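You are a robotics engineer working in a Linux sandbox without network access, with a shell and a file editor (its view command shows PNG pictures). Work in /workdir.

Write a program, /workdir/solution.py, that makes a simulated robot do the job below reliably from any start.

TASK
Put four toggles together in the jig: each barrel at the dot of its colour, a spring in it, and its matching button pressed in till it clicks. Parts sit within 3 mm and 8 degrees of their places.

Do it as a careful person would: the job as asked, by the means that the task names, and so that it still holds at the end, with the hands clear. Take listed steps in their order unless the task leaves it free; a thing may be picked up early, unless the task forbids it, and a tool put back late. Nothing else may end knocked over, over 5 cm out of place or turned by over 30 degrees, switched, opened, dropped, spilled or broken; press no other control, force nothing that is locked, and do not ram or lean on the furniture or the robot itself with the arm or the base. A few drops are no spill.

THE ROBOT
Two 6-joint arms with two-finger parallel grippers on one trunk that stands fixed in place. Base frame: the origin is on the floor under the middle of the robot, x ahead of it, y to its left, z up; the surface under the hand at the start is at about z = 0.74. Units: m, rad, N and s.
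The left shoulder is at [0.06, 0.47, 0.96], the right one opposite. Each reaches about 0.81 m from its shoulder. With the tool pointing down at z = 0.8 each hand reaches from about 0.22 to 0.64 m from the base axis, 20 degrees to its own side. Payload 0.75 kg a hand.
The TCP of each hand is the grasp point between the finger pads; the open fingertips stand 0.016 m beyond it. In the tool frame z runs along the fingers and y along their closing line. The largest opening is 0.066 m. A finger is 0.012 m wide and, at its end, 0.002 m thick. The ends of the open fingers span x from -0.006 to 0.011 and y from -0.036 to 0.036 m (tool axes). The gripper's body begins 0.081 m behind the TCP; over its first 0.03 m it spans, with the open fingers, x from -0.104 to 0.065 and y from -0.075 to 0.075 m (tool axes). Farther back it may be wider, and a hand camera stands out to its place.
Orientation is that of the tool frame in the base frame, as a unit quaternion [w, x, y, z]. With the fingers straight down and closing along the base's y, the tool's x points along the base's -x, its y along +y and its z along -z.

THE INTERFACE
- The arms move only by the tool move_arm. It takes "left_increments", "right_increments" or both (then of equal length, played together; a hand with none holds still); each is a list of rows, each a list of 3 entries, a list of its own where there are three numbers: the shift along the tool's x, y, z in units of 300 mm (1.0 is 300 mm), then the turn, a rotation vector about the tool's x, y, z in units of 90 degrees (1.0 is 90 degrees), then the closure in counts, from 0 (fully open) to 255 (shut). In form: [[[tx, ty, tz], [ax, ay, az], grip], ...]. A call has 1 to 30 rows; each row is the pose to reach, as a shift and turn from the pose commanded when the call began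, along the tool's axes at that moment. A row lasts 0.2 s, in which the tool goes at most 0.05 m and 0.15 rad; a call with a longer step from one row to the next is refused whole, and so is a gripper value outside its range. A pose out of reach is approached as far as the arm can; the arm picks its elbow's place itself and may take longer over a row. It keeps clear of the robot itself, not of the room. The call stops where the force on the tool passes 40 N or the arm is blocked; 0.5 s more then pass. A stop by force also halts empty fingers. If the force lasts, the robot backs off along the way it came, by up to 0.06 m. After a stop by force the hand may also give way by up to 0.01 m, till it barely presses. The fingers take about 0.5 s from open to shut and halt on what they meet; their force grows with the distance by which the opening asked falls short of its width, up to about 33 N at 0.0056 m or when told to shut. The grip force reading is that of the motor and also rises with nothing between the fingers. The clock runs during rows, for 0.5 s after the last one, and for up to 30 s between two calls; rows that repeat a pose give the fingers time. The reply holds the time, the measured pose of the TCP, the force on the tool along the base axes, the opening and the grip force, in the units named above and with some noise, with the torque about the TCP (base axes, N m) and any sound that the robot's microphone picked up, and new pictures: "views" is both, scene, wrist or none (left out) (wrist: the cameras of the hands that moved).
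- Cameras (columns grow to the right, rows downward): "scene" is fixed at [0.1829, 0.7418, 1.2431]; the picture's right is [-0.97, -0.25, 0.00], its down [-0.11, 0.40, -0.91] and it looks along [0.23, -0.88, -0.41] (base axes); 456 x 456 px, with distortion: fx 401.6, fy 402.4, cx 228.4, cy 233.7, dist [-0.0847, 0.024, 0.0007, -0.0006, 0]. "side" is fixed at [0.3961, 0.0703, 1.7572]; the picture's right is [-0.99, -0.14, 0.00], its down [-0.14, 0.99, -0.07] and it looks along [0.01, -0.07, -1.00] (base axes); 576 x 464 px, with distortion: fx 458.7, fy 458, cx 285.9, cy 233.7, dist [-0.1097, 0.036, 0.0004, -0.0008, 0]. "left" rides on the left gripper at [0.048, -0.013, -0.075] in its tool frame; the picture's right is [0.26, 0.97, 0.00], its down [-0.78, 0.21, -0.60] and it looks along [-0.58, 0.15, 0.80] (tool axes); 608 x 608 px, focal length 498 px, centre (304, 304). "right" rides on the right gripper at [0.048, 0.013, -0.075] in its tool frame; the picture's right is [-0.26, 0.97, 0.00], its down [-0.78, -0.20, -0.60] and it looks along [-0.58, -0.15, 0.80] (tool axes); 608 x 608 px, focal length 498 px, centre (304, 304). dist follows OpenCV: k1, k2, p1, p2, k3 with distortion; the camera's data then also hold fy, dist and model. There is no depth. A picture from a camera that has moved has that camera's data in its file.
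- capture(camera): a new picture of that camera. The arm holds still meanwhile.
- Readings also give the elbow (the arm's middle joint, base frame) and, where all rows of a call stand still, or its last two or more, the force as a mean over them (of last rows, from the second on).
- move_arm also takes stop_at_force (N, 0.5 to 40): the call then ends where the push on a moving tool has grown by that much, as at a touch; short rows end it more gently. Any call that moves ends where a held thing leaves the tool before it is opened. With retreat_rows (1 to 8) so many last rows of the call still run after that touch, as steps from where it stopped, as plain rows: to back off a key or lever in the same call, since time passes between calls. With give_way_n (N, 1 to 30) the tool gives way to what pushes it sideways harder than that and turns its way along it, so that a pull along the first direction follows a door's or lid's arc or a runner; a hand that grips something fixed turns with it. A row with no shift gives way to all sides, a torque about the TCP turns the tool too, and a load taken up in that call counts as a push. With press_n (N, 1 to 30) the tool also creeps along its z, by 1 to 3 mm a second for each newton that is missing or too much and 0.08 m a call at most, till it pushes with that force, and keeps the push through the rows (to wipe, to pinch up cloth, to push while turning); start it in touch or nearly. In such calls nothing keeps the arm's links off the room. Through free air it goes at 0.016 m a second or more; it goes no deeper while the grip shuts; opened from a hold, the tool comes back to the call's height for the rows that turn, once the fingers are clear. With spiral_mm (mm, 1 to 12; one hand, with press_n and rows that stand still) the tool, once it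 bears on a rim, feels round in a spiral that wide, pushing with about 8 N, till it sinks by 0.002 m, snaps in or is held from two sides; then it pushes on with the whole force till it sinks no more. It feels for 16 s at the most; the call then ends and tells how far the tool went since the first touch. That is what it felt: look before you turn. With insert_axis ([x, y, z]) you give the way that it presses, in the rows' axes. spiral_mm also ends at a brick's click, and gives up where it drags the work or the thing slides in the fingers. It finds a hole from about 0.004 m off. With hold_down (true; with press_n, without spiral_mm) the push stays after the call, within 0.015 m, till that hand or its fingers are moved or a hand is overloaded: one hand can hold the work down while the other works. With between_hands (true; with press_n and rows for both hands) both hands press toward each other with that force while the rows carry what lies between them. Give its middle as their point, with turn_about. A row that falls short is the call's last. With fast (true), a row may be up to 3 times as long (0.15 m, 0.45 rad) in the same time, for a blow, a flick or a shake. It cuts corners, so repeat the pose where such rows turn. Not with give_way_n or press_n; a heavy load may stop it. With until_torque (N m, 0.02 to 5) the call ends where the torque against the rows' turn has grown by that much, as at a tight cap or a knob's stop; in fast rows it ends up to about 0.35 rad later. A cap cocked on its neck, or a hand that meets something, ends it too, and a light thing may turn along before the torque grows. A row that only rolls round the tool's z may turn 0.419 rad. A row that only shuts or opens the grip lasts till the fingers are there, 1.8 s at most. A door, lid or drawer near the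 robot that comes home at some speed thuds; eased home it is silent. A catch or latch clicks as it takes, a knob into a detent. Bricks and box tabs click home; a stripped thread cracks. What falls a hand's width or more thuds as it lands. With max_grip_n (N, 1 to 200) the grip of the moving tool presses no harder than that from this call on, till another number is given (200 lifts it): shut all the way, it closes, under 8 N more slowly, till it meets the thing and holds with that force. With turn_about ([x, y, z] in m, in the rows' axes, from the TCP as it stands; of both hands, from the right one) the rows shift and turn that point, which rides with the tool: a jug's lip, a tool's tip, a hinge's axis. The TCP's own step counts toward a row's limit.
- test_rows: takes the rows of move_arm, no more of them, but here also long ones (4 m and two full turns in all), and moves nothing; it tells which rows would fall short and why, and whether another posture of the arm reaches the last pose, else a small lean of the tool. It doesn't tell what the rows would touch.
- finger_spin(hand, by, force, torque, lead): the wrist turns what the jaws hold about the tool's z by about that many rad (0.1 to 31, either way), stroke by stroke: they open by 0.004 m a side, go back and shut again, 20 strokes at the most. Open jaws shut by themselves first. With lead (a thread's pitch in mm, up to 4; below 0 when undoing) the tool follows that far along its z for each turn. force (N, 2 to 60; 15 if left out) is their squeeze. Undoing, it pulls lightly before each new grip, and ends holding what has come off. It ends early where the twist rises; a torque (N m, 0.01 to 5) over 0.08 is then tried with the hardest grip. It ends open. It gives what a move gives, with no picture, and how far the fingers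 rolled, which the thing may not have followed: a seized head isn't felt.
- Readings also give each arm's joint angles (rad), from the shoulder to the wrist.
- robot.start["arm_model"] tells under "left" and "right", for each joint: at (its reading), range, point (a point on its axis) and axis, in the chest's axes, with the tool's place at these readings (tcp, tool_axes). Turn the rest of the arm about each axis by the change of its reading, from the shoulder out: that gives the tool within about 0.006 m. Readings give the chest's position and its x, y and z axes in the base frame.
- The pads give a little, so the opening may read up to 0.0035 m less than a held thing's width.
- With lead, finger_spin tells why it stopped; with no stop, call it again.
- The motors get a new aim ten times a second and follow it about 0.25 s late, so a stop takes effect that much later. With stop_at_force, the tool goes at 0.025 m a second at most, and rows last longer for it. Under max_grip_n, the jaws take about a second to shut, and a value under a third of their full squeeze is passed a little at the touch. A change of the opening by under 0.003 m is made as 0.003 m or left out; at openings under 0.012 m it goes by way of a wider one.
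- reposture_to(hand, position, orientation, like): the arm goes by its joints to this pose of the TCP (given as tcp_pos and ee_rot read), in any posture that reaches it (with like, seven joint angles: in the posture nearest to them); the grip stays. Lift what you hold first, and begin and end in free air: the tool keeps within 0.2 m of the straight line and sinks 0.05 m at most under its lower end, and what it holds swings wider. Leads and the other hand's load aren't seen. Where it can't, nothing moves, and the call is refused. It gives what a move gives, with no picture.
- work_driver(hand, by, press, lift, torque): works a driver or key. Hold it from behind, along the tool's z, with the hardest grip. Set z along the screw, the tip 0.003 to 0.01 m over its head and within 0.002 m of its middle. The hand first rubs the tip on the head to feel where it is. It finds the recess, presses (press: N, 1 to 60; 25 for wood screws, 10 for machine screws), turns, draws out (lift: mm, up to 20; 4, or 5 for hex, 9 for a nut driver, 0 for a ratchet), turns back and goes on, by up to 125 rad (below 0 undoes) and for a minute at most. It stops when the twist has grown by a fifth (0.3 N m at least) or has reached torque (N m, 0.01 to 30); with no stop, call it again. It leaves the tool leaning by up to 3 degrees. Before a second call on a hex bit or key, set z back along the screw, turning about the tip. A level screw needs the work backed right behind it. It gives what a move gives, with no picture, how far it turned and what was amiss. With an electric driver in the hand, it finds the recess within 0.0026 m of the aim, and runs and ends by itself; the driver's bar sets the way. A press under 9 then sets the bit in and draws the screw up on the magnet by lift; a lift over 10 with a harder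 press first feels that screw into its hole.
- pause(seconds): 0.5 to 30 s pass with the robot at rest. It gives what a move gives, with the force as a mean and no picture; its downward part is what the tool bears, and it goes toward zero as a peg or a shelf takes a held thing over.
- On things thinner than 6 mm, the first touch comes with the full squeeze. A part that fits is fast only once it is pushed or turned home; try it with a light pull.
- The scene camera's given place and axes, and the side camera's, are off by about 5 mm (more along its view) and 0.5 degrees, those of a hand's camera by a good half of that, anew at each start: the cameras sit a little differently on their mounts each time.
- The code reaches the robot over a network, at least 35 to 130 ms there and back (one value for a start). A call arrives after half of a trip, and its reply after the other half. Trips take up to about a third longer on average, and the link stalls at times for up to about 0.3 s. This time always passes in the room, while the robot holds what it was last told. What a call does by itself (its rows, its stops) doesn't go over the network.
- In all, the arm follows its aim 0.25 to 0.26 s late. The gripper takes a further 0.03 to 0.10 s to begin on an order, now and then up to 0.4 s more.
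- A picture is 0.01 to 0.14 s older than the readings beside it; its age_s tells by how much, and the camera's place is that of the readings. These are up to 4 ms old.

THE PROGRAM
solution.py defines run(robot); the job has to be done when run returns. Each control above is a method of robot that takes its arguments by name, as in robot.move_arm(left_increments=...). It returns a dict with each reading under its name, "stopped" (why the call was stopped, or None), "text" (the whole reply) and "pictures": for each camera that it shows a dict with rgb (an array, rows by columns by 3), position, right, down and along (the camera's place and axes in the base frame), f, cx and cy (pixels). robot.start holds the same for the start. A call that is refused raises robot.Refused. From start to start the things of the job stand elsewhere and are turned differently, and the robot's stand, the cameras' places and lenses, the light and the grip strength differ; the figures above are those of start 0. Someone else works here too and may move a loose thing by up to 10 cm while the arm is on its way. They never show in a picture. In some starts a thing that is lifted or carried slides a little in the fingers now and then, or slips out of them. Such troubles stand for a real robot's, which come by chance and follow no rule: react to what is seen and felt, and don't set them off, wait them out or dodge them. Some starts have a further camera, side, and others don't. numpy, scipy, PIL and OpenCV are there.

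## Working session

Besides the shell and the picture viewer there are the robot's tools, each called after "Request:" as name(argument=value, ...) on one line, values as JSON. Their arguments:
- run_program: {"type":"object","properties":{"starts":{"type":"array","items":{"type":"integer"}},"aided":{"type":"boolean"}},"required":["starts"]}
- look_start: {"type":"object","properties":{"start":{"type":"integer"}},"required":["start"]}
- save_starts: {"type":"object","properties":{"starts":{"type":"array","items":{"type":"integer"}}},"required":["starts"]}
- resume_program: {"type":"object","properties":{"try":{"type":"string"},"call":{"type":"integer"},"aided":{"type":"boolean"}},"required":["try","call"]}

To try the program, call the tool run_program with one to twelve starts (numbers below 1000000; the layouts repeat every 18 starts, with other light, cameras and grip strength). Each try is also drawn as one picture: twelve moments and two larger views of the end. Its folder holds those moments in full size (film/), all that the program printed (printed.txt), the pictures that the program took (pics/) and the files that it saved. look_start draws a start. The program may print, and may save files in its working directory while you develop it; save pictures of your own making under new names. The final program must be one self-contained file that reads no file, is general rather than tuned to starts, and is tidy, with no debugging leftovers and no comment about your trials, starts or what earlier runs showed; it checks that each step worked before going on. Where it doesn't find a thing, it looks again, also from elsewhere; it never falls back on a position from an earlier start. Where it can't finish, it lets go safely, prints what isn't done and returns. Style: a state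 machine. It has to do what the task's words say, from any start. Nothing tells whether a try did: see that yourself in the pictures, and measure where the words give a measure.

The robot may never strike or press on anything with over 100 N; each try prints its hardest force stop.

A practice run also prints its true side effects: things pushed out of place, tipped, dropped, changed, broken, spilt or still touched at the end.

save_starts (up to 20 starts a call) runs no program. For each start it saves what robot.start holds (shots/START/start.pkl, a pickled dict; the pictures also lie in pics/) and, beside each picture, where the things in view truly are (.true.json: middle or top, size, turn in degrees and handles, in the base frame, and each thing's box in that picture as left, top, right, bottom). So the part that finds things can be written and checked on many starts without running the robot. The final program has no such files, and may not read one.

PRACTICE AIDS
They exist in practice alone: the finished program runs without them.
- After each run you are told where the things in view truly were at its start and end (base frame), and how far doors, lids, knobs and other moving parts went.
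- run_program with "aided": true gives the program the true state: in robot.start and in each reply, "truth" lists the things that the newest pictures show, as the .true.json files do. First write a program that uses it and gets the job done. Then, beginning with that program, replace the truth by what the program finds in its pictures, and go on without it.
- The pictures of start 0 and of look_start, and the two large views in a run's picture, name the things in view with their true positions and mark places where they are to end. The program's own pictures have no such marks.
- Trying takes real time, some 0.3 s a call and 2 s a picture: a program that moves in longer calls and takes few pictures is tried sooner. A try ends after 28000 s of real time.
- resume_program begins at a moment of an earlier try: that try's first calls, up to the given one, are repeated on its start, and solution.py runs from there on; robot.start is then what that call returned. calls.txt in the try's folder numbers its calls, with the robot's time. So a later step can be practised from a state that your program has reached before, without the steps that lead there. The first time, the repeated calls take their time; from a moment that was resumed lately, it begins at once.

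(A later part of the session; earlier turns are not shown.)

View /workdir/pics/a.png

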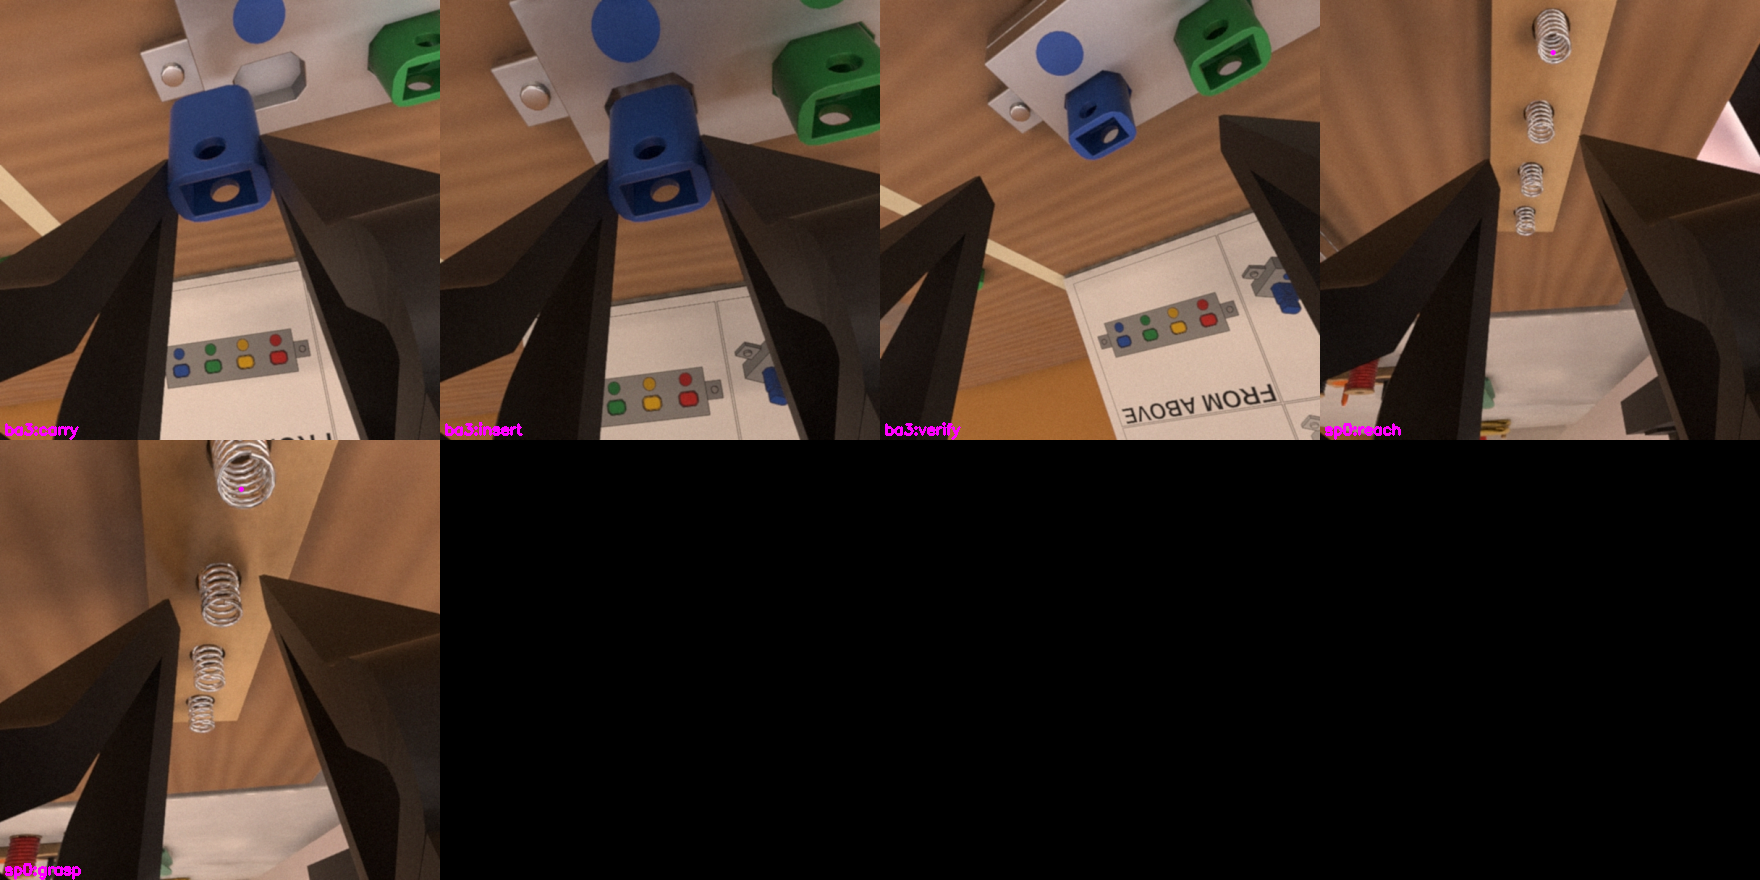

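```bash
cd /workdir && ls && wc -l src/*.py && ls runs | tail -30
```

```text
body.pkl
build.py
colours.pkl
crops.pkl
dev.py
devlib.py
ed.py
ev.py
fingfit.py
h_cfg.py
h_drop.py
h_log.py
h_probe.py
h_survey.py
hd.py
held.pkl
jigfit.py
lib.py
mont.py
old
pics
runs
shapefit.py
sheet.py
shots
solution.py
springs.pkl
src
start0
t21.py
t22.py
t23.py
t24.py
t25.py
t26.py
t27.py
t28.py
t29.py
t30.py
t31.py
t32.py
t33.py
t34.py
t35.py
t36.py
t37.py
t38.py
t39.py
t40.py
t41.py
t42.py
t43.py
t44.py
t45.py
t46.py
t47.py
t48.py
t49.py
t50.py
t51.py
t52.py
t53.py
t54.py
t55.py
t56.py
t57.py
t58.py
t59.py
t60.py
t61.py
t62.py
vis.py
   91 src/10_head.py
  196 src/20_arm.py
  230 src/30_view.py
  137 src/40_jig.py
  394 src/50_parts.py
  227 src/60_plan.py
  527 src/70_job.py
 1802 total
015_start15
015_start3
015_start6
015_start9
016_start10
016_start11
016_start12
016_start13
016_start14
016_start7
017_start16
017_start17
017_start909
017_start914
017_start917
017_start919
018_start16
018_start3
019_start0
019_start12
019_start16
019_start17
019_start3
019_start7
020_start14
020_start16
020_start3
020_start5
020_start7
020_start9
```

```bash
cd /workdir && cat src/10_head.py src/20_arm.py
```

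```text
"""Puts four toggles together in the jig: barrels first, then springs, then buttons.

All places are kept in one frame that is tied to the jig. Each arm learns its joint offsets
by looking at the jig, and every grasp and insertion is measured by that arm's own camera.
"""
import collections
import contextlib
import enum
import functools
import itertools
from dataclasses import dataclass, replace

import cv2
import numpy as np
from scipy.optimize import least_squares
from scipy.spatial.transform import Rotation

MM = 0.001
DEG = np.pi / 180
TABLE = 0.74
COLOURS = ("red", "yellow", "green", "blue")


# ---------------------------------------------------------------- poses (4 x 4, also in stacks)

def move(x=0.0, y=0.0, z=0.0):
    x, y, z = np.broadcast_arrays(x, y, z)
    pose = np.tile(np.eye(4), x.shape + (1, 1))
    pose[..., :3, 3] = np.stack([x, y, z], -1)
    return pose


def turn(axis, angle):
    i, j = {"x": (1, 2), "y": (2, 0), "z": (0, 1)}[axis]
    pose = np.tile(np.eye(4), np.shape(angle) + (1, 1))
    pose[..., i, i] = pose[..., j, j] = np.cos(angle)
    pose[..., j, i] = np.sin(angle)
    pose[..., i, j] = -np.sin(angle)
    return pose


def pose_of(step):
    """The pose given by a shift and a rotation vector."""
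    pose = np.eye(4)
    pose[:3, :3] = cv2.Rodrigues(np.array(step[3:], float))[0]
    pose[:3, 3] = step[:3]
    return pose


def step_of(pose):
    return np.r_[pose[:3, 3], Rotation.from_matrix(pose[:3, :3]).as_rotvec()]


def inverse(pose):
    return np.linalg.inv(pose)


def carry(pose, points):
    return np.asarray(points) @ np.swapaxes(pose[..., :3, :3], -1, -2) + (
        pose[:3, 3] if pose.ndim == 2 else pose[..., None, :3, 3])


def place_of(pose):
    return pose[..., :3, 3]


def pointing(yaw, tilt):
    """A hand that points down, leaning by tilt so that its fingers reach out towards yaw."""
    return turn("z", yaw) @ turn("y", np.pi - np.asarray(tilt))


def norm(vectors):
    return np.linalg.norm(vectors, axis=-1)


def grid(*axes):
    return np.array(list(itertools.product(*axes)), float)


def robust_solve(errors, start, sigma, scale, rounds=3):
    """Gauss-Newton with Cauchy weights on the errors and a normal prior around zero."""
    x = np.array(start, float)
    for _ in range(rounds):
        now = errors(x)
        slope = np.array([(errors(x + step) - now) / 1e-5 for step in np.eye(len(x)) * 1e-5]).T
        weight = 1 / (1 + (now / scale) ** 2)
        x -= np.linalg.solve(slope.T @ (slope * weight[:, None]) + np.diag(1 / sigma ** 2),
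                             slope.T @ (weight * now) + x / sigma ** 2)
    return x


# ---------------------------------------------------------------- the arms

UPPER_ARM = np.array([0.0595, 0.3])
FOREARM = 0.3
WRIST_TO_TCP = 0.2
FULL_OPENING = 0.066
PINCH = move(3 * MM, 0, 14.5 * MM)  # the hand's frame: where the fingertips meet, from the TCP
JOINT_SAG = np.array([0, 25, -2, 0, 4, 0]) * 1e-3  # reading less command, apart from friction
JOINT_FRICTION = np.array([1.5, 15, 5, 3, 2, 3]) * 1e-3  # how far a moving joint trails its command
JOINT_STIFFNESS = np.array([300, 300, 250, 130, 130, 60])  # N m per rad
HAND_BODY = np.vstack([grid(np.linspace(-107, 62, 9), np.linspace(-75, 75, 8), [-95]),
                       grid([-107, 62], np.linspace(-75, 75, 8), [-126]),
                       grid([61], np.linspace(-36, 36, 5), [-77])]) * MM
HAND_BALLS = np.vstack([grid([-1], [-34, 34], [-32], [56]), grid([-2], [-34, 34], [-102], [79]),
                        [-106, 0, -140, 50]]) * MM  # middles and radii of what the robot keeps off its trunk
TRUNK_EDGE = np.array([0.142, 0.818])  # x and z of the trunk's upper front edge


class Interrupted(Exception):
    """A move ended early: by force, by reach, or because the part left the fingers."""


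class Arm:
    def __init__(self, robot, side):
        self.robot, self.side = robot, side
        self.outward = 1 if side == "left" else -1
        self.signs = np.array([-1, 1, 1, -1, 1, -1]) if side == "left" else np.ones(6)
        model = robot.start["arm_model"][side]
        self.shoulder = np.add(robot.start["chest position"], model["point"][1])
        self.limits = np.delete(model["range"], 2, 0).T
        self.offsets, self.base, self.pinch = np.zeros(6), np.zeros(3), PINCH
        along = np.array([-0.5772, 0.1528 * self.outward, 0.8022])
        right = np.array([along[1], -along[0], 0]) / norm(along[:2])
        self.mount = inverse(PINCH) @ move(0.048, -0.013 * self.outward, -0.075)
        self.mount[:3, :3] = np.c_[right, np.cross(along, right), along]
        self.opening = FULL_OPENING
        self.tint = np.zeros(3, np.float32)  # the camera's colour cast, as logarithms
        self.heading, self.trim, self.sag = np.zeros(6), np.zeros(6), JOINT_SAG
        self.adrift, self.heard_click = True, False
        self.read(robot.start)
        self.aim = self.command = self.joints

    def forward(self, joints):
        """The TCP as the robot reckons it."""
        q = np.moveaxis(np.asarray(joints) * self.signs, -1, 0)
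        return (move(*self.shoulder) @ turn("z", q[0]) @ turn("y", q[1])
                @ move(UPPER_ARM[0], 0, UPPER_ARM[1]) @ turn("y", q[2]) @ move(z=FOREARM)
                @ turn("z", q[3]) @ turn("y", q[4]) @ turn("z", q[5]) @ move(z=WRIST_TO_TCP))

    def hand_at(self, joints):
        return move(*self.base) @ self.forward(joints + self.offsets) @ self.pinch

    def joints_for(self, hand):
        """The readings that put the hand at a pose; not a number where it is out of reach."""
        tcp = hand @ inverse(self.pinch)
        wrist = place_of(tcp) - tcp[..., :3, 2] * WRIST_TO_TCP - self.shoulder - self.base
        upper, crook = norm(UPPER_ARM), np.arctan2(*UPPER_ARM)
        cosine = (norm(wrist) ** 2 - upper ** 2 - FOREARM ** 2) / (2 * upper * FOREARM)
        bend = np.arccos(np.where(np.abs(cosine) < 1, cosine, np.nan))
        waist = np.arctan2(wrist[..., 1], wrist[..., 0])
        lean = (np.arctan2(norm(wrist[..., :2]), wrist[..., 2])
                - np.arctan2(FOREARM * np.sin(bend), upper + FOREARM * np.cos(bend)))
        rest = turn("y", -lean - bend) @ turn("z", -waist) @ tcp
        joints = np.stack([waist, lean - crook, bend + crook,
                           np.arctan2(rest[..., 1, 2], rest[..., 0, 2]),
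                           np.arccos(rest[..., 2, 2].clip(-1, 1)),
                           np.arctan2(rest[..., 2, 1], -rest[..., 2, 0])], -1)
        return joints * self.signs - self.offsets

    def trunk_gap(self, joints):
        beyond = carry(self.forward(joints) @ PINCH, HAND_BALLS[:, :3])[..., ::2] - TRUNK_EDGE
        return (norm(np.maximum(beyond, 0)) - HAND_BALLS[:, 3]).min(-1)

    def strain(self, joints):
        """How awkward a posture is; infinite near a joint's stop, full stretch, a straight wrist or the trunk."""
        elbow, wrist, gap = joints[..., 2], joints[..., 4], self.trunk_gap(joints)
        fine = (((joints > self.limits[0] + 0.1) & (joints < self.limits[1] - 0.1)).all(-1)
                & (elbow > 0.5) & (wrist > 0.3) & (gap > -4 * MM))
        cost = (6 * np.maximum(0, 1.0 - elbow) ** 2 + 4 * np.maximum(0, 0.7 - wrist) ** 2
                + 3 * np.maximum(0, 1 - gap / (20 * MM)) ** 2)
        return np.where(fine, cost + 0.05 * joints[..., 3] ** 2 + 0.05 * joints[..., 5] ** 2, np.inf)

    @property
    def hand(self):
        return self.hand_at(self.joints)

    def read(self, reply):
        """Takes in a reply. The TCP's place refines the joint angles, which are coarser."""
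        joints = np.delete(reply[self.side + "_joint angles"], 2)
        places = place_of(self.forward(joints + np.vstack([np.zeros(6), np.eye(6) * 1e-5])))
        slope = (places[1:] - places[0]) / 1e-5
        miss = reply[self.side + "_tcp_pos"] - places[0]
        self.joints = joints + slope @ np.linalg.solve(slope.T @ slope + 0.01 * np.eye(3), miss)
        self.width = reply[self.side + "_gripper_width"]
        self.heard_click |= "snap" in reply["text"]
        self.reply = reply

    def rows(self, commands):
        steps = [step_of(pose) for pose in inverse(self.forward(self.command)) @ self.forward(commands)]
        grip = int(round(255 * (1 - self.opening / FULL_OPENING)))
        return [[(step[:3] / 0.3).tolist(), (step[3:] / (np.pi / 2)).tolist(), grip] for step in steps]

    def follow(self, path, opening=None, look=False, rest=1):
        """Plays joint angles, one set a row, leading each joint by its sag and friction."""
        if not np.isfinite(path).all():
            raise Interrupted("the way is out of reach")
        if opening is not None:
            self.opening = opening
        commands = [self.command]
        for joints in list(path) + [path[-1]] * rest:
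            self.heading = np.clip(self.heading + (joints - self.aim) / 0.0015, -1, 1)
            self.aim = joints
            commands += self.between(commands[-1], joints - self.sag + JOINT_FRICTION * self.heading, 45 * MM, 0.14)
        del commands[0]
        while commands:
            batch, commands = np.array(commands[:30]), commands[30:]
            options = {"views": "wrist"} if look and not commands else {}
            self.read(self.robot.move_arm(**{self.side + "_increments": self.rows(batch)}, **options))
            self.command = batch[-1]
            if self.reply["stopped"] or "out of reach" in self.reply["text"]:
                self.aim = self.command = self.joints
                self.adrift = True
                raise Interrupted(self.reply["stopped"] or "out of reach")
        return View(self) if look else None

    def stay(self, rows=1, **options):
        return self.follow([self.aim], rest=rows - 1, **options)

    def between(self, start, goal, stride=25 * MM, swing=0.09):
        """Evenly spaced joint angles after start, up to goal, so that no row shifts or turns the hand by more."""
        poses = self.forward(np.linspace(start, goal, 9))
        steps = np.array([step_of(pose) for pose in inverse(poses[:-1]) @ poses[1:]])
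        count = np.ceil(8 * max(norm(steps[:, :3]).max() / stride, norm(steps[:, 3:]).max() / swing, 0.01))
        return list(np.linspace(start, goal, int(count) + 1)[1:])

    def line(self, start, goal, rows):
        """Joint angles that take the hand straight from one pose to another."""
        step = step_of(inverse(start) @ goal)
        return list(self.joints_for(np.array([start @ pose_of(step * k / rows) for k in range(1, rows + 1)])))

    def settle(self, hand, tolerance, tries, point=(0, 0, 0), **options):
        """Comes down to a pose, again and again the same way, till a point in the hand is over its place.

        The joints stick and slip, so what they missed by is added to the next try.
        """
        run = self.joints_for(hand) - self.joints_for(move(z=7 * MM) @ hand)
        run = np.sign(run) * np.maximum(np.abs(run), 0.004)
        for attempt in range(0 if self.trim.any() else -1, tries):
            goal = self.joints_for(move(z=5 * MM if attempt < 0 else 0) @ hand)
            start = goal - run + self.trim
            self.follow(self.between(self.aim, start, 12 * MM) + list(start + np.outer([0, 0.4, 0.7, 0.9, 1], run)),
                        **options)
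            miss = carry(self.hand, point) - carry(hand, point)
            if norm(miss[:2]) < tolerance and abs(miss[2]) < 1.5 * MM:
                break
            if attempt < tries - 1:
                gain = max(0.4, 0.65 - 0.15 * attempt)
                self.trim = np.clip(self.trim + (goal - self.joints) * gain, -0.025, 0.025)
        return miss

    def lower(self, hand, force=0.0, rows=3):
        """Goes down to a pose, and beyond it by what the joints give under a push. Gives the miss."""
        goal = self.joints_for(hand)
        heights = self.hand_at(goal + np.vstack([np.zeros(6), np.eye(6) * 1e-5]))[:, 2, 3]
        give = -force * (heights[1:] - heights[0]) / 1e-5 / JOINT_STIFFNESS
        self.follow(list(np.linspace(self.aim, goal + self.trim + give, rows + 1)[1:]))
        return place_of(self.hand) - place_of(hand)

    def rise(self, height, **options):
        """Lifts the hand straight up from where it is, as far as it can reach."""
        here = self.hand
        path = [joints for joints in self.line(here, move(z=height) @ here, int(height / 0.005) + 1)
                if np.isfinite(joints).all()]
        return self.follow(self.between(self.aim, self.joints) + path, **options)

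    def anchor(self):
        """Restates the commanded pose in full, as rows only give changes. Needs free air."""
        tcp = self.forward(self.command)
        x, y, z, w = Rotation.from_matrix(tcp[:3, :3]).as_quat().tolist()
        self.read(self.robot.reposture_to(hand=self.side, position=place_of(tcp).tolist(), orientation=[w, x, y, z],
                                          like=np.insert(self.command, 2, 0).tolist()))
        self.adrift = False

    def can_reach(self, path):
        """Asks the robot whether it would get to all of these joint angles."""
        reply = self.robot.test_rows(**{self.side + "_increments": self.rows(np.array(path))})
        return "short" not in reply["text"]

    def facing(self, target, height, turned):
        """The hand's pose, turned as given and that high over a target, that shows it above the fingers."""
        ray = turned[..., :3, :3] @ self.mount[:3, :3] @ [0, -0.3, 1]
        lens = turned[..., :3, :3] @ place_of(self.mount)
        spot = target - lens + ray * ((height + lens[..., 2]) / ray[..., 2])[..., None]
        return move(*np.moveaxis(spot, -1, 0)) @ turned
```

```bash
cd /workdir && cat src/30_view.py src/40_jig.py
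```

```text
# ---------------------------------------------------------------- pictures

WOOD = np.float32([0.3, 0, -0.3])  # the logarithms of the table's colour, less that of its green
EDGE_NOISE = 0.7  # pixels


def finger_corners(width, depth):
    """The corners of both fingers' sections at some depths behind their tips: finger, corner, depth."""
    depth = np.asarray(depth, float)
    inner, outer, z = width / 2 + 0.1 * depth, width / 2 + 2.86 * MM + 0.41 * depth, 0.96 * MM - depth
    rear, front = -4.67 * MM - 0.36 * depth, 4.88 * MM + 0.21 * depth
    one = np.array([[rear, inner, z], [front, inner, z], [front, outer, z], [rear, outer, z]]).transpose(0, 2, 1)
    return np.array([one, one * [1, -1, 1]])


def segment(start, end, count, trim=0.15):
    """Points along an edge, each followed by the edge's direction."""
    start, end = np.asarray(start, float), np.asarray(end, float)
    share = np.linspace(trim, 1 - trim, count)[:, None]
    return np.c_[start + (end - start) * share, np.tile((end - start) / norm(end - start), (count, 1))]


def polygon(corners, counts, trim=0.15):
    return np.vstack([segment(start, end, count, trim)
                      for start, end, count in zip(corners, np.roll(corners, -1, 0), itertools.cycle(counts))])


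def circle(pose, radius, count):
    angle = np.arange(count) * 2 * np.pi / count
    out = np.c_[np.cos(angle), np.sin(angle), 0 * angle]
    return np.c_[carry(pose, out * radius), np.cross([0, 0, 1], out) @ pose[:3, :3].T]


def sample(image, pixels):
    """An image's values at pixels of any shape; zero outside."""
    flat = np.asarray(pixels, np.float32).reshape(-1, 2)
    padded = np.resize(flat, (len(flat) // 256 + 1, 256, 2))
    values = cv2.remap(image, padded, None, cv2.INTER_LINEAR).reshape((-1,) + image.shape[2:])
    return values[:len(flat)].reshape(np.shape(pixels)[:-1] + image.shape[2:])


def paint(mask, pixels, value=1):
    """Fills the convex hull of some pixels."""
    hull = cv2.convexHull((np.clip(pixels, -4000, 4000) * 8).round().astype(np.int32))
    return cv2.fillConvexPoly(mask, hull, value, shift=3)


def disc(radius):
    return cv2.getStructuringElement(cv2.MORPH_ELLIPSE, (2 * int(radius) + 1,) * 2)


def grow(mask, pixels):
    return cv2.dilate(mask, disc(pixels))


def filled(mask, gap):
    """A mask with its narrow gaps closed and its holes filled."""
    closed = cv2.morphologyEx(mask, cv2.MORPH_CLOSE, disc(gap))
    return cv2.drawContours(closed, cv2.findContours(closed, cv2.RETR_EXTERNAL, cv2.CHAIN_APPROX_SIMPLE)[0], -1, 1, -1)


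def patches(view, mask, height):
    """The middle pixel of each patch of a mask, its place at a height, and its size (square metres, face on)."""
    count, _, stats, middles = cv2.connectedComponentsWithStats(mask)
    camera = view.camera
    for middle, area in zip(middles[1:], stats[1:, 4]):
        if area >= 30:
            spot = view.ground(middle, height)
            depth = (spot - place_of(camera)) @ camera[:3, 2]
            if norm(spot - place_of(camera)) < 0.6:
                yield middle, spot, area * (depth / view.focal) ** 2 / norm(view.rays(middle))


class View:
    """A picture of a hand's camera, with the arm's readings at that moment."""

    def __init__(self, arm):
        picture = arm.reply["pictures"][arm.side]
        self.arm, self.joints, self.width = arm, arm.joints, arm.width
        self.rgb, self.focal = np.asarray(picture["rgb"]), picture["f"]
        self.centre = np.array([picture["cx"], picture["cy"]]) - 0.5

    @property
    def hand(self):
        return self.arm.hand_at(self.joints)

    @property
    def camera(self):
        return self.hand @ self.arm.mount

    def pixels(self, seen, points):
        """Where the points of a thing show, given its pose as seen from the camera."""
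        points = carry(seen, points)
        return points[..., :2] / np.maximum(points[..., 2:], 0.005) * self.focal + self.centre

    def rays(self, pixels):
        slopes = (np.asarray(pixels) - self.centre) / self.focal
        return np.concatenate([slopes, np.ones_like(slopes[..., :1])], -1)

    def ground(self, pixels, height):
        """Where the rays through some pixels come down to a height."""
        camera = self.camera
        rays = self.rays(pixels) @ camera[:3, :3].T
        return place_of(camera) + rays * (height - camera[2, 3]) / np.minimum(rays[..., 2:], -0.01)

    def blank(self):
        return np.zeros(self.rgb.shape[:2], np.uint8)

    @property
    @functools.lru_cache(6)
    def smooth(self):
        return cv2.GaussianBlur(self.rgb.astype(np.float32), (0, 0), 0.8) + 4

    @property
    @functools.lru_cache(1)
    def logs(self):
        return np.log(self.smooth) - self.arm.tint * (self.smooth.max(2, keepdims=True) < 250)

    @property
    @functools.lru_cache(6)
    def ridges(self):
        """How much each pixel looks like the middle of a thin bright wire."""
        lines = cv2.morphologyEx(np.log(self.smooth.min(2) + 12), cv2.MORPH_TOPHAT, disc(4)).clip(0, 0.5)
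        return cv2.GaussianBlur(lines, (0, 0), 1) - 0.7 * cv2.GaussianBlur(lines, (0, 0), 5)

    @functools.lru_cache(32)
    def mask(self, material):
        """The pixels that look like a colour of plastic, like wood, like steel wire, or plain."""
        if material == "plain":
            slopes = (norm(np.roll(self.logs, 1, axis) - np.roll(self.logs, -2, axis)) for axis in (0, 1))
            return (sum(slopes) < 0.25).astype(np.uint8)
        r, g, b = cv2.split(self.logs)
        red, blue, least, most = r - g, b - g, np.minimum(np.minimum(r, g), b), np.maximum(np.maximum(r, g), b)
        if material == "steel":
            ridges = cv2.morphologyEx(np.log(np.exp(least) + 16), cv2.MORPH_TOPHAT, disc(5))
            return ((ridges > 0.15) & (most - least < 0.46)).astype(np.uint8)
        mask = {"red": (red > 0.5) & (red + blue > 0.26) & (blue < 0.3),
                "yellow": (blue < -0.5) & (red < np.minimum(-0.05 - 0.55 * blue, 0.6)) & (red > -0.1),
                "green": (red < -0.13) & (red + blue < -0.25) & (blue < 0.1),
                "blue": (blue > np.where(most < np.log(80), 0.18, 0.28)) & (blue > red + 0.05),
                "wood": (red > 0.1) & (red < 0.6) & (red - blue > 0.3) & (np.abs(red + blue) < 0.3)}[material]
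        return (mask & (most > np.log(20))).astype(np.uint8)

    @functools.lru_cache(16)
    def patch_mask(self, material, gap):
        """A material's pixels with the gaps and holes between them, unless these are of another colour."""
        mask = filled(self.mask(material), gap)
        for colour in set(COLOURS) - {material} if material in COLOURS else ():
            mask &= 1 - self.mask(colour)
        return mask

    @functools.lru_cache(16)
    def past_fingers(self, margin=2):
        """The pixels that the fingers leave free."""
        mask = self.blank()
        for finger in finger_corners(self.width, [0, 65 * MM]):
            paint(mask, self.pixels(inverse(self.arm.mount), finger.reshape(-1, 3)))
        return 1 - grow(mask, margin)

    def normals(self, seen, edges):
        pixels = self.pixels(seen, edges[:, :3])
        along = self.pixels(seen, edges[:, :3] + edges[:, 3:] * 1e-4) - pixels
        along /= norm(along)[:, None] + 1e-12
        return pixels, along[:, ::-1] * [1, -1]


def tint_of(views):
    """How the colour of the wooden table in some views departs from WOOD."""
    logs = np.log(np.vstack([view.rgb[::8, ::8].reshape(-1, 3) for view in views]).astype(np.float32) + 4)
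    departs = logs - logs[:, 1:2] - WOOD
    wooden = departs[(np.abs(departs) < 0.2).all(1) & (logs[:, 1] > np.log(60))]
    return np.median(wooden, 0) if len(wooden) else np.zeros(3, np.float32)


@dataclass
class Sight:
    """A view prepared for fitting: poses go through frame into the camera's, free marks the usable pixels."""
    view: View
    frame: np.ndarray
    free: np.ndarray
    wire: bool = False  # whether thin wires are sought, and not edges

    def find_edges(self, pose, edges, reach):
        """Searches across each of a model's edges for the clearest edge in the picture.

        Gives the model's points, the pixels found, the normals, and how many points were in view.
        """
        pixels, normals = self.view.normals(self.frame @ pose, edges)
        steps = np.arange(-reach - 1, reach + 1.01, 0.5)
        line = pixels[:, None] + steps[:, None] * normals[:, None]
        sideways = (normals[:, ::-1] * [1.5, -1.5])[:, None]
        image = self.view.ridges if self.wire else self.view.smooth
        profile = sum(sample(image, line + side * sideways) for side in (-1, 0, 1)) / 3
        if self.wire:
            contrast = profile[:, 1:-1]
        else:
            contrast = norm((profile[:, 2:] - profile[:, :-2]) / (profile.mean(1, keepdims=True) + 1))
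        best = (contrast * np.exp(-0.6 * (steps[1:-1] / reach) ** 2)).argmax(1).clip(1, len(steps) - 4)
        before, peak, after = (contrast[np.arange(len(best)), best + k] for k in (-1, 0, 1))
        finer = (0.5 * (before - after) / np.minimum(before - 2 * peak + after, -1e-6)).clip(-1, 1)
        found = pixels + normals * (steps[best + 1] + 0.5 * finer)[:, None]
        inside = (np.abs(pixels - self.view.centre) < self.view.centre - reach - 2).all(1)
        shown = inside & (sample(self.free, pixels) > 0)
        used = shown & (peak > (0.04 if self.wire else 0.02)) & (sample(self.free, found) > 0)
        return edges[used, :3], found[used], normals[used], shown.sum()


def fit_edges(sights, model, posed, sigma, reaches, start=None, slack=0.9):
    """Lays a model's edges on those of the pictures.

    model gives the edges that show from a pose; posed turns parameters (zero as expected, sigma their
    spread) into the pose. Gives the pose, the share of the edges in view that were met to within slack
    pixels, and their number.
    """
    x = np.zeros(len(sigma)) if start is None else start
    for reach in reaches:
        matches = [sight.find_edges(posed(x), model(sight.frame @ posed(x)), reach) for sight in sights]
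        if sum(len(match[0]) for match in matches) < 8:
            return posed(x), 0.0, 0

        def errors(x):
            pose = posed(x)
            return np.concatenate([((sight.view.pixels(sight.frame @ pose, points) - found) * normals).sum(1)
                                   for sight, (points, found, normals, _) in zip(sights, matches)]) / EDGE_NOISE

        x = robust_solve(errors, x, np.asarray(sigma, float), max(reach / 3, 0.8))
    met = int((np.abs(errors(x)) * EDGE_NOISE < slack).sum())
    return posed(x), met / sum(match[3] for match in matches), met


# ---------------------------------------------------------------- the jig, and calibration on it

JIG_TOP = TABLE + 18 * MM
POCKET_DEPTH = 10 * MM
POCKETS = np.array([[0, (1.5 - k) * 52 * MM, 0] for k in range(4)])
DOTS = POCKETS + [-26 * MM, 0, 0.8 * MM]
DOT_RADIUS = 8.93 * MM
JIG_OUTLINE = np.array([[24, 103.8, 0], [-39.5, 103.8, 0], [-39.5, -103.8, 0], [24, -103.8, 0]]) * MM


def jig_edges():
    half = np.array([[10.33, 9.35, 0], [5.15, 14.08, 0], [-5.15, 14.08, 0], [-10.33, 9.35, 0]]) * MM
    return np.vstack([polygon(np.vstack([half, -half]) + pocket, (2, 4, 2, 6), 0.25) for pocket in POCKETS]
                     + [circle(move(*dot), DOT_RADIUS, 24) for dot in DOTS]
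                     + [polygon(JIG_OUTLINE, (12, 40), 0.04)])


JIG_EDGES = jig_edges()


def dots_in(view):
    """The colour, pixel and place of each coloured patch that is about as large as a dot."""
    free, lens, dots = view.past_fingers(), place_of(view.camera), []
    for colour in COLOURS:
        for pixel, spot, size in patches(view, view.mask(colour) & free, JIG_TOP):
            if 0.6 < size * norm(lens - spot) / (lens - spot)[2] / (np.pi * DOT_RADIUS ** 2) < 1.5:
                dots.append((colour, pixel, spot))
    return dots


def spot_jig(view):
    """The jig's pose and the colours of its dots, if the view shows all four in their row."""
    dots = dots_in(view)
    for row in itertools.product(*([dot for dot in dots if dot[0] == colour] for colour in COLOURS)):
        row = sorted(row, key=lambda dot: -dot[2][1])
        spots = np.array([dot[2] for dot in row])
        along = spots[0] - spots[3]
        jig = move(*spots.mean(0)) @ turn("z", np.arctan2(-along[0], along[1])) @ move(*-DOTS.mean(0))
        if norm(carry(jig, DOTS) - spots).max() < 10 * MM:
            order = [dot[0] for dot in row]
            if jig_in(view, jig, order) is not None:
                jig[2, 3] = JIG_TOP
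                return jig, order
    return None


def jig_in(view, jig, order):
    """The empty jig's pose in a view's camera, or None."""
    expected = inverse(view.camera) @ jig
    pixels = view.pixels(expected, DOTS)
    dots = [(order.index(colour), pixel) for colour, pixel, _ in dots_in(view)]
    pairs = []
    for slot, pixel in dots:
        slip = pixel - pixels[slot]
        near = {k: other for k, other in dots if norm(other - pixels[k] - slip) < 25}
        if norm(slip) < 130 and len(near) > len(pairs):
            pairs = list(near.items())
    if len(pairs) < 2:
        return None
    slots, seen = (np.array(column) for column in zip(*pairs))
    sigma = np.array([0.02, 0.02, 0.01, 0.05, 0.05, 0.05])

    def posed(x):
        return expected @ pose_of(x)

    x = robust_solve(lambda x: (view.pixels(posed(x), DOTS[slots]) - seen).ravel() / 2, np.zeros(6), sigma, 100)
    sight = Sight(view, np.eye(4), view.past_fingers(4))
    seen, share, count = fit_edges([sight], lambda _: JIG_EDGES, posed, sigma, (9, 7, 5, 3, 2), x)
    return seen if share > 0.6 and count > 100 else None


def pocket_error(view, free, jig, slot):
    """The small move that takes a pocket from where it is thought to be to where a view shows it."""
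    edges, pocket = JIG_EDGES[norm(JIG_EDGES[:, :3] - POCKETS[slot]) < 70 * MM], jig @ move(*POCKETS[slot])
    seen, share, count = fit_edges([Sight(view, inverse(view.camera), free)], lambda _: edges,
                                   lambda x: pocket @ pose_of(x) @ move(*-POCKETS[slot]),
                                   [1 * MM] * 3 + [0.15 * DEG] * 3, (9, 6, 4, 2))
    return seen @ inverse(jig) if share > 0.5 and count > 20 else np.eye(4)


def measure_mount(views):
    """The camera's true seat on the hand, from the edges of the open fingers that all the views share."""
    view, mount = View(views[0].arm), views[0].arm.mount
    view.rgb = np.median([other.rgb for other in views], 0).clip(25, 255)
    edges = []
    for corners in finger_corners(FULL_OPENING, [0, 22 * MM, 45 * MM]):
        edges += [segment(corners[0, 0], corners[0, 2], 24, 0.05), segment(corners[0, 0], corners[1, 0], 8, 0.12),
                  segment(corners[2, 0], corners[2, 1], 14, 0.05)]
    edges = np.vstack(edges)
    shifts = grid(*[np.arange(-9, 10) * MM] * 3)
    pixels = view.pixels(inverse(mount @ move(*shifts.T)), edges[:, :3])
    across = 4 * view.normals(inverse(mount), edges)[1]
    light = cv2.GaussianBlur(view.logs.max(2), (0, 0), 2)
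    best = shifts[np.abs(sample(light, pixels + across) - sample(light, pixels - across)).clip(0, 1).sum(1).argmax()]
    seen, share, _ = fit_edges([Sight(view, np.eye(4), view.blank() + 1)], lambda _: edges,
                               lambda x: inverse(mount @ pose_of(x)), [3 * MM] * 3 + [0.3 * DEG] * 3,
                               (8, 5, 3, 2), np.r_[best, 0, 0, 0])
    return inverse(seen) if share > 0.7 else None


def calibrate(arm, jig, sightings):
    """Sets the arm's joint offsets, base and hand so that the sightings of the jig agree. Gives the misfit."""
    joints = np.array([view.joints for view, _ in sightings])
    spread = np.r_[np.array([3, 0.6, 0.6, 3, 3, 3]) * DEG, 0.03, 0.03, 0.005, [1.5 * MM] * 3, [0.4 * DEG] * 3]

    def misses(x):
        arm.offsets, arm.base, arm.pinch = x[:6], x[6:9], PINCH @ pose_of(x[9:])
        found = arm.hand_at(joints) @ arm.mount @ np.array([seen for _, seen in sightings])
        return np.array([step_of(pose) for pose in inverse(jig) @ found]) / np.repeat([0.4 * MM, 0.2 * DEG], 3)

    x = least_squares(lambda x: np.r_[misses(x).ravel(), x / spread], np.zeros(15),
                      x_scale=spread, loss="soft_l1", f_scale=2).x
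    return 0.4 * MM * np.median(norm(misses(x)[:, :3]))


def jig_between(arms, jigs):
    """The jig's pose that puts both shoulders at their places, given the jig that each arm was calibrated on."""
    left, right = (carry(inverse(jig), arm.shoulder + arm.base) for arm, jig in zip(arms, jigs))
    middle = (arms[0].shoulder + arms[1].shoulder) / 2
    return (move(*middle[:2], JIG_TOP) @ turn("z", np.arctan2(*(left - right)[:2]))
            @ move(*-(left + right)[:2] / 2))


def calibration_postures(arm, jig, count):
    """Postures that look at the jig from well over it and differ as much as possible."""
    yaw, tilt, roll, height, along = grid(range(-20, 101, 15), range(0, 41, 10), (-15, 0, 15),
                                          (0.07, 0.11, 0.15), (-0.03, 0.03)).T
    targets = carry(jig, np.c_[0 * along - 0.01, along, 0 * along])
    hands = arm.facing(targets, height, pointing(-arm.outward * yaw * DEG, tilt * DEG) @ turn("x", roll * DEG))
    joints = arm.joints_for(hands)
    joints = joints[(arm.strain(joints) < 1) & (carry(inverse(jig) @ hands, HAND_BODY)[..., 0].max(1) < 0.06)]
    chosen = [np.median(joints, 0)]
    for _ in range(count):
        chosen.append(joints[norm(joints[:, None] - chosen).min(1).argmax()])
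    return chosen[1:]
```

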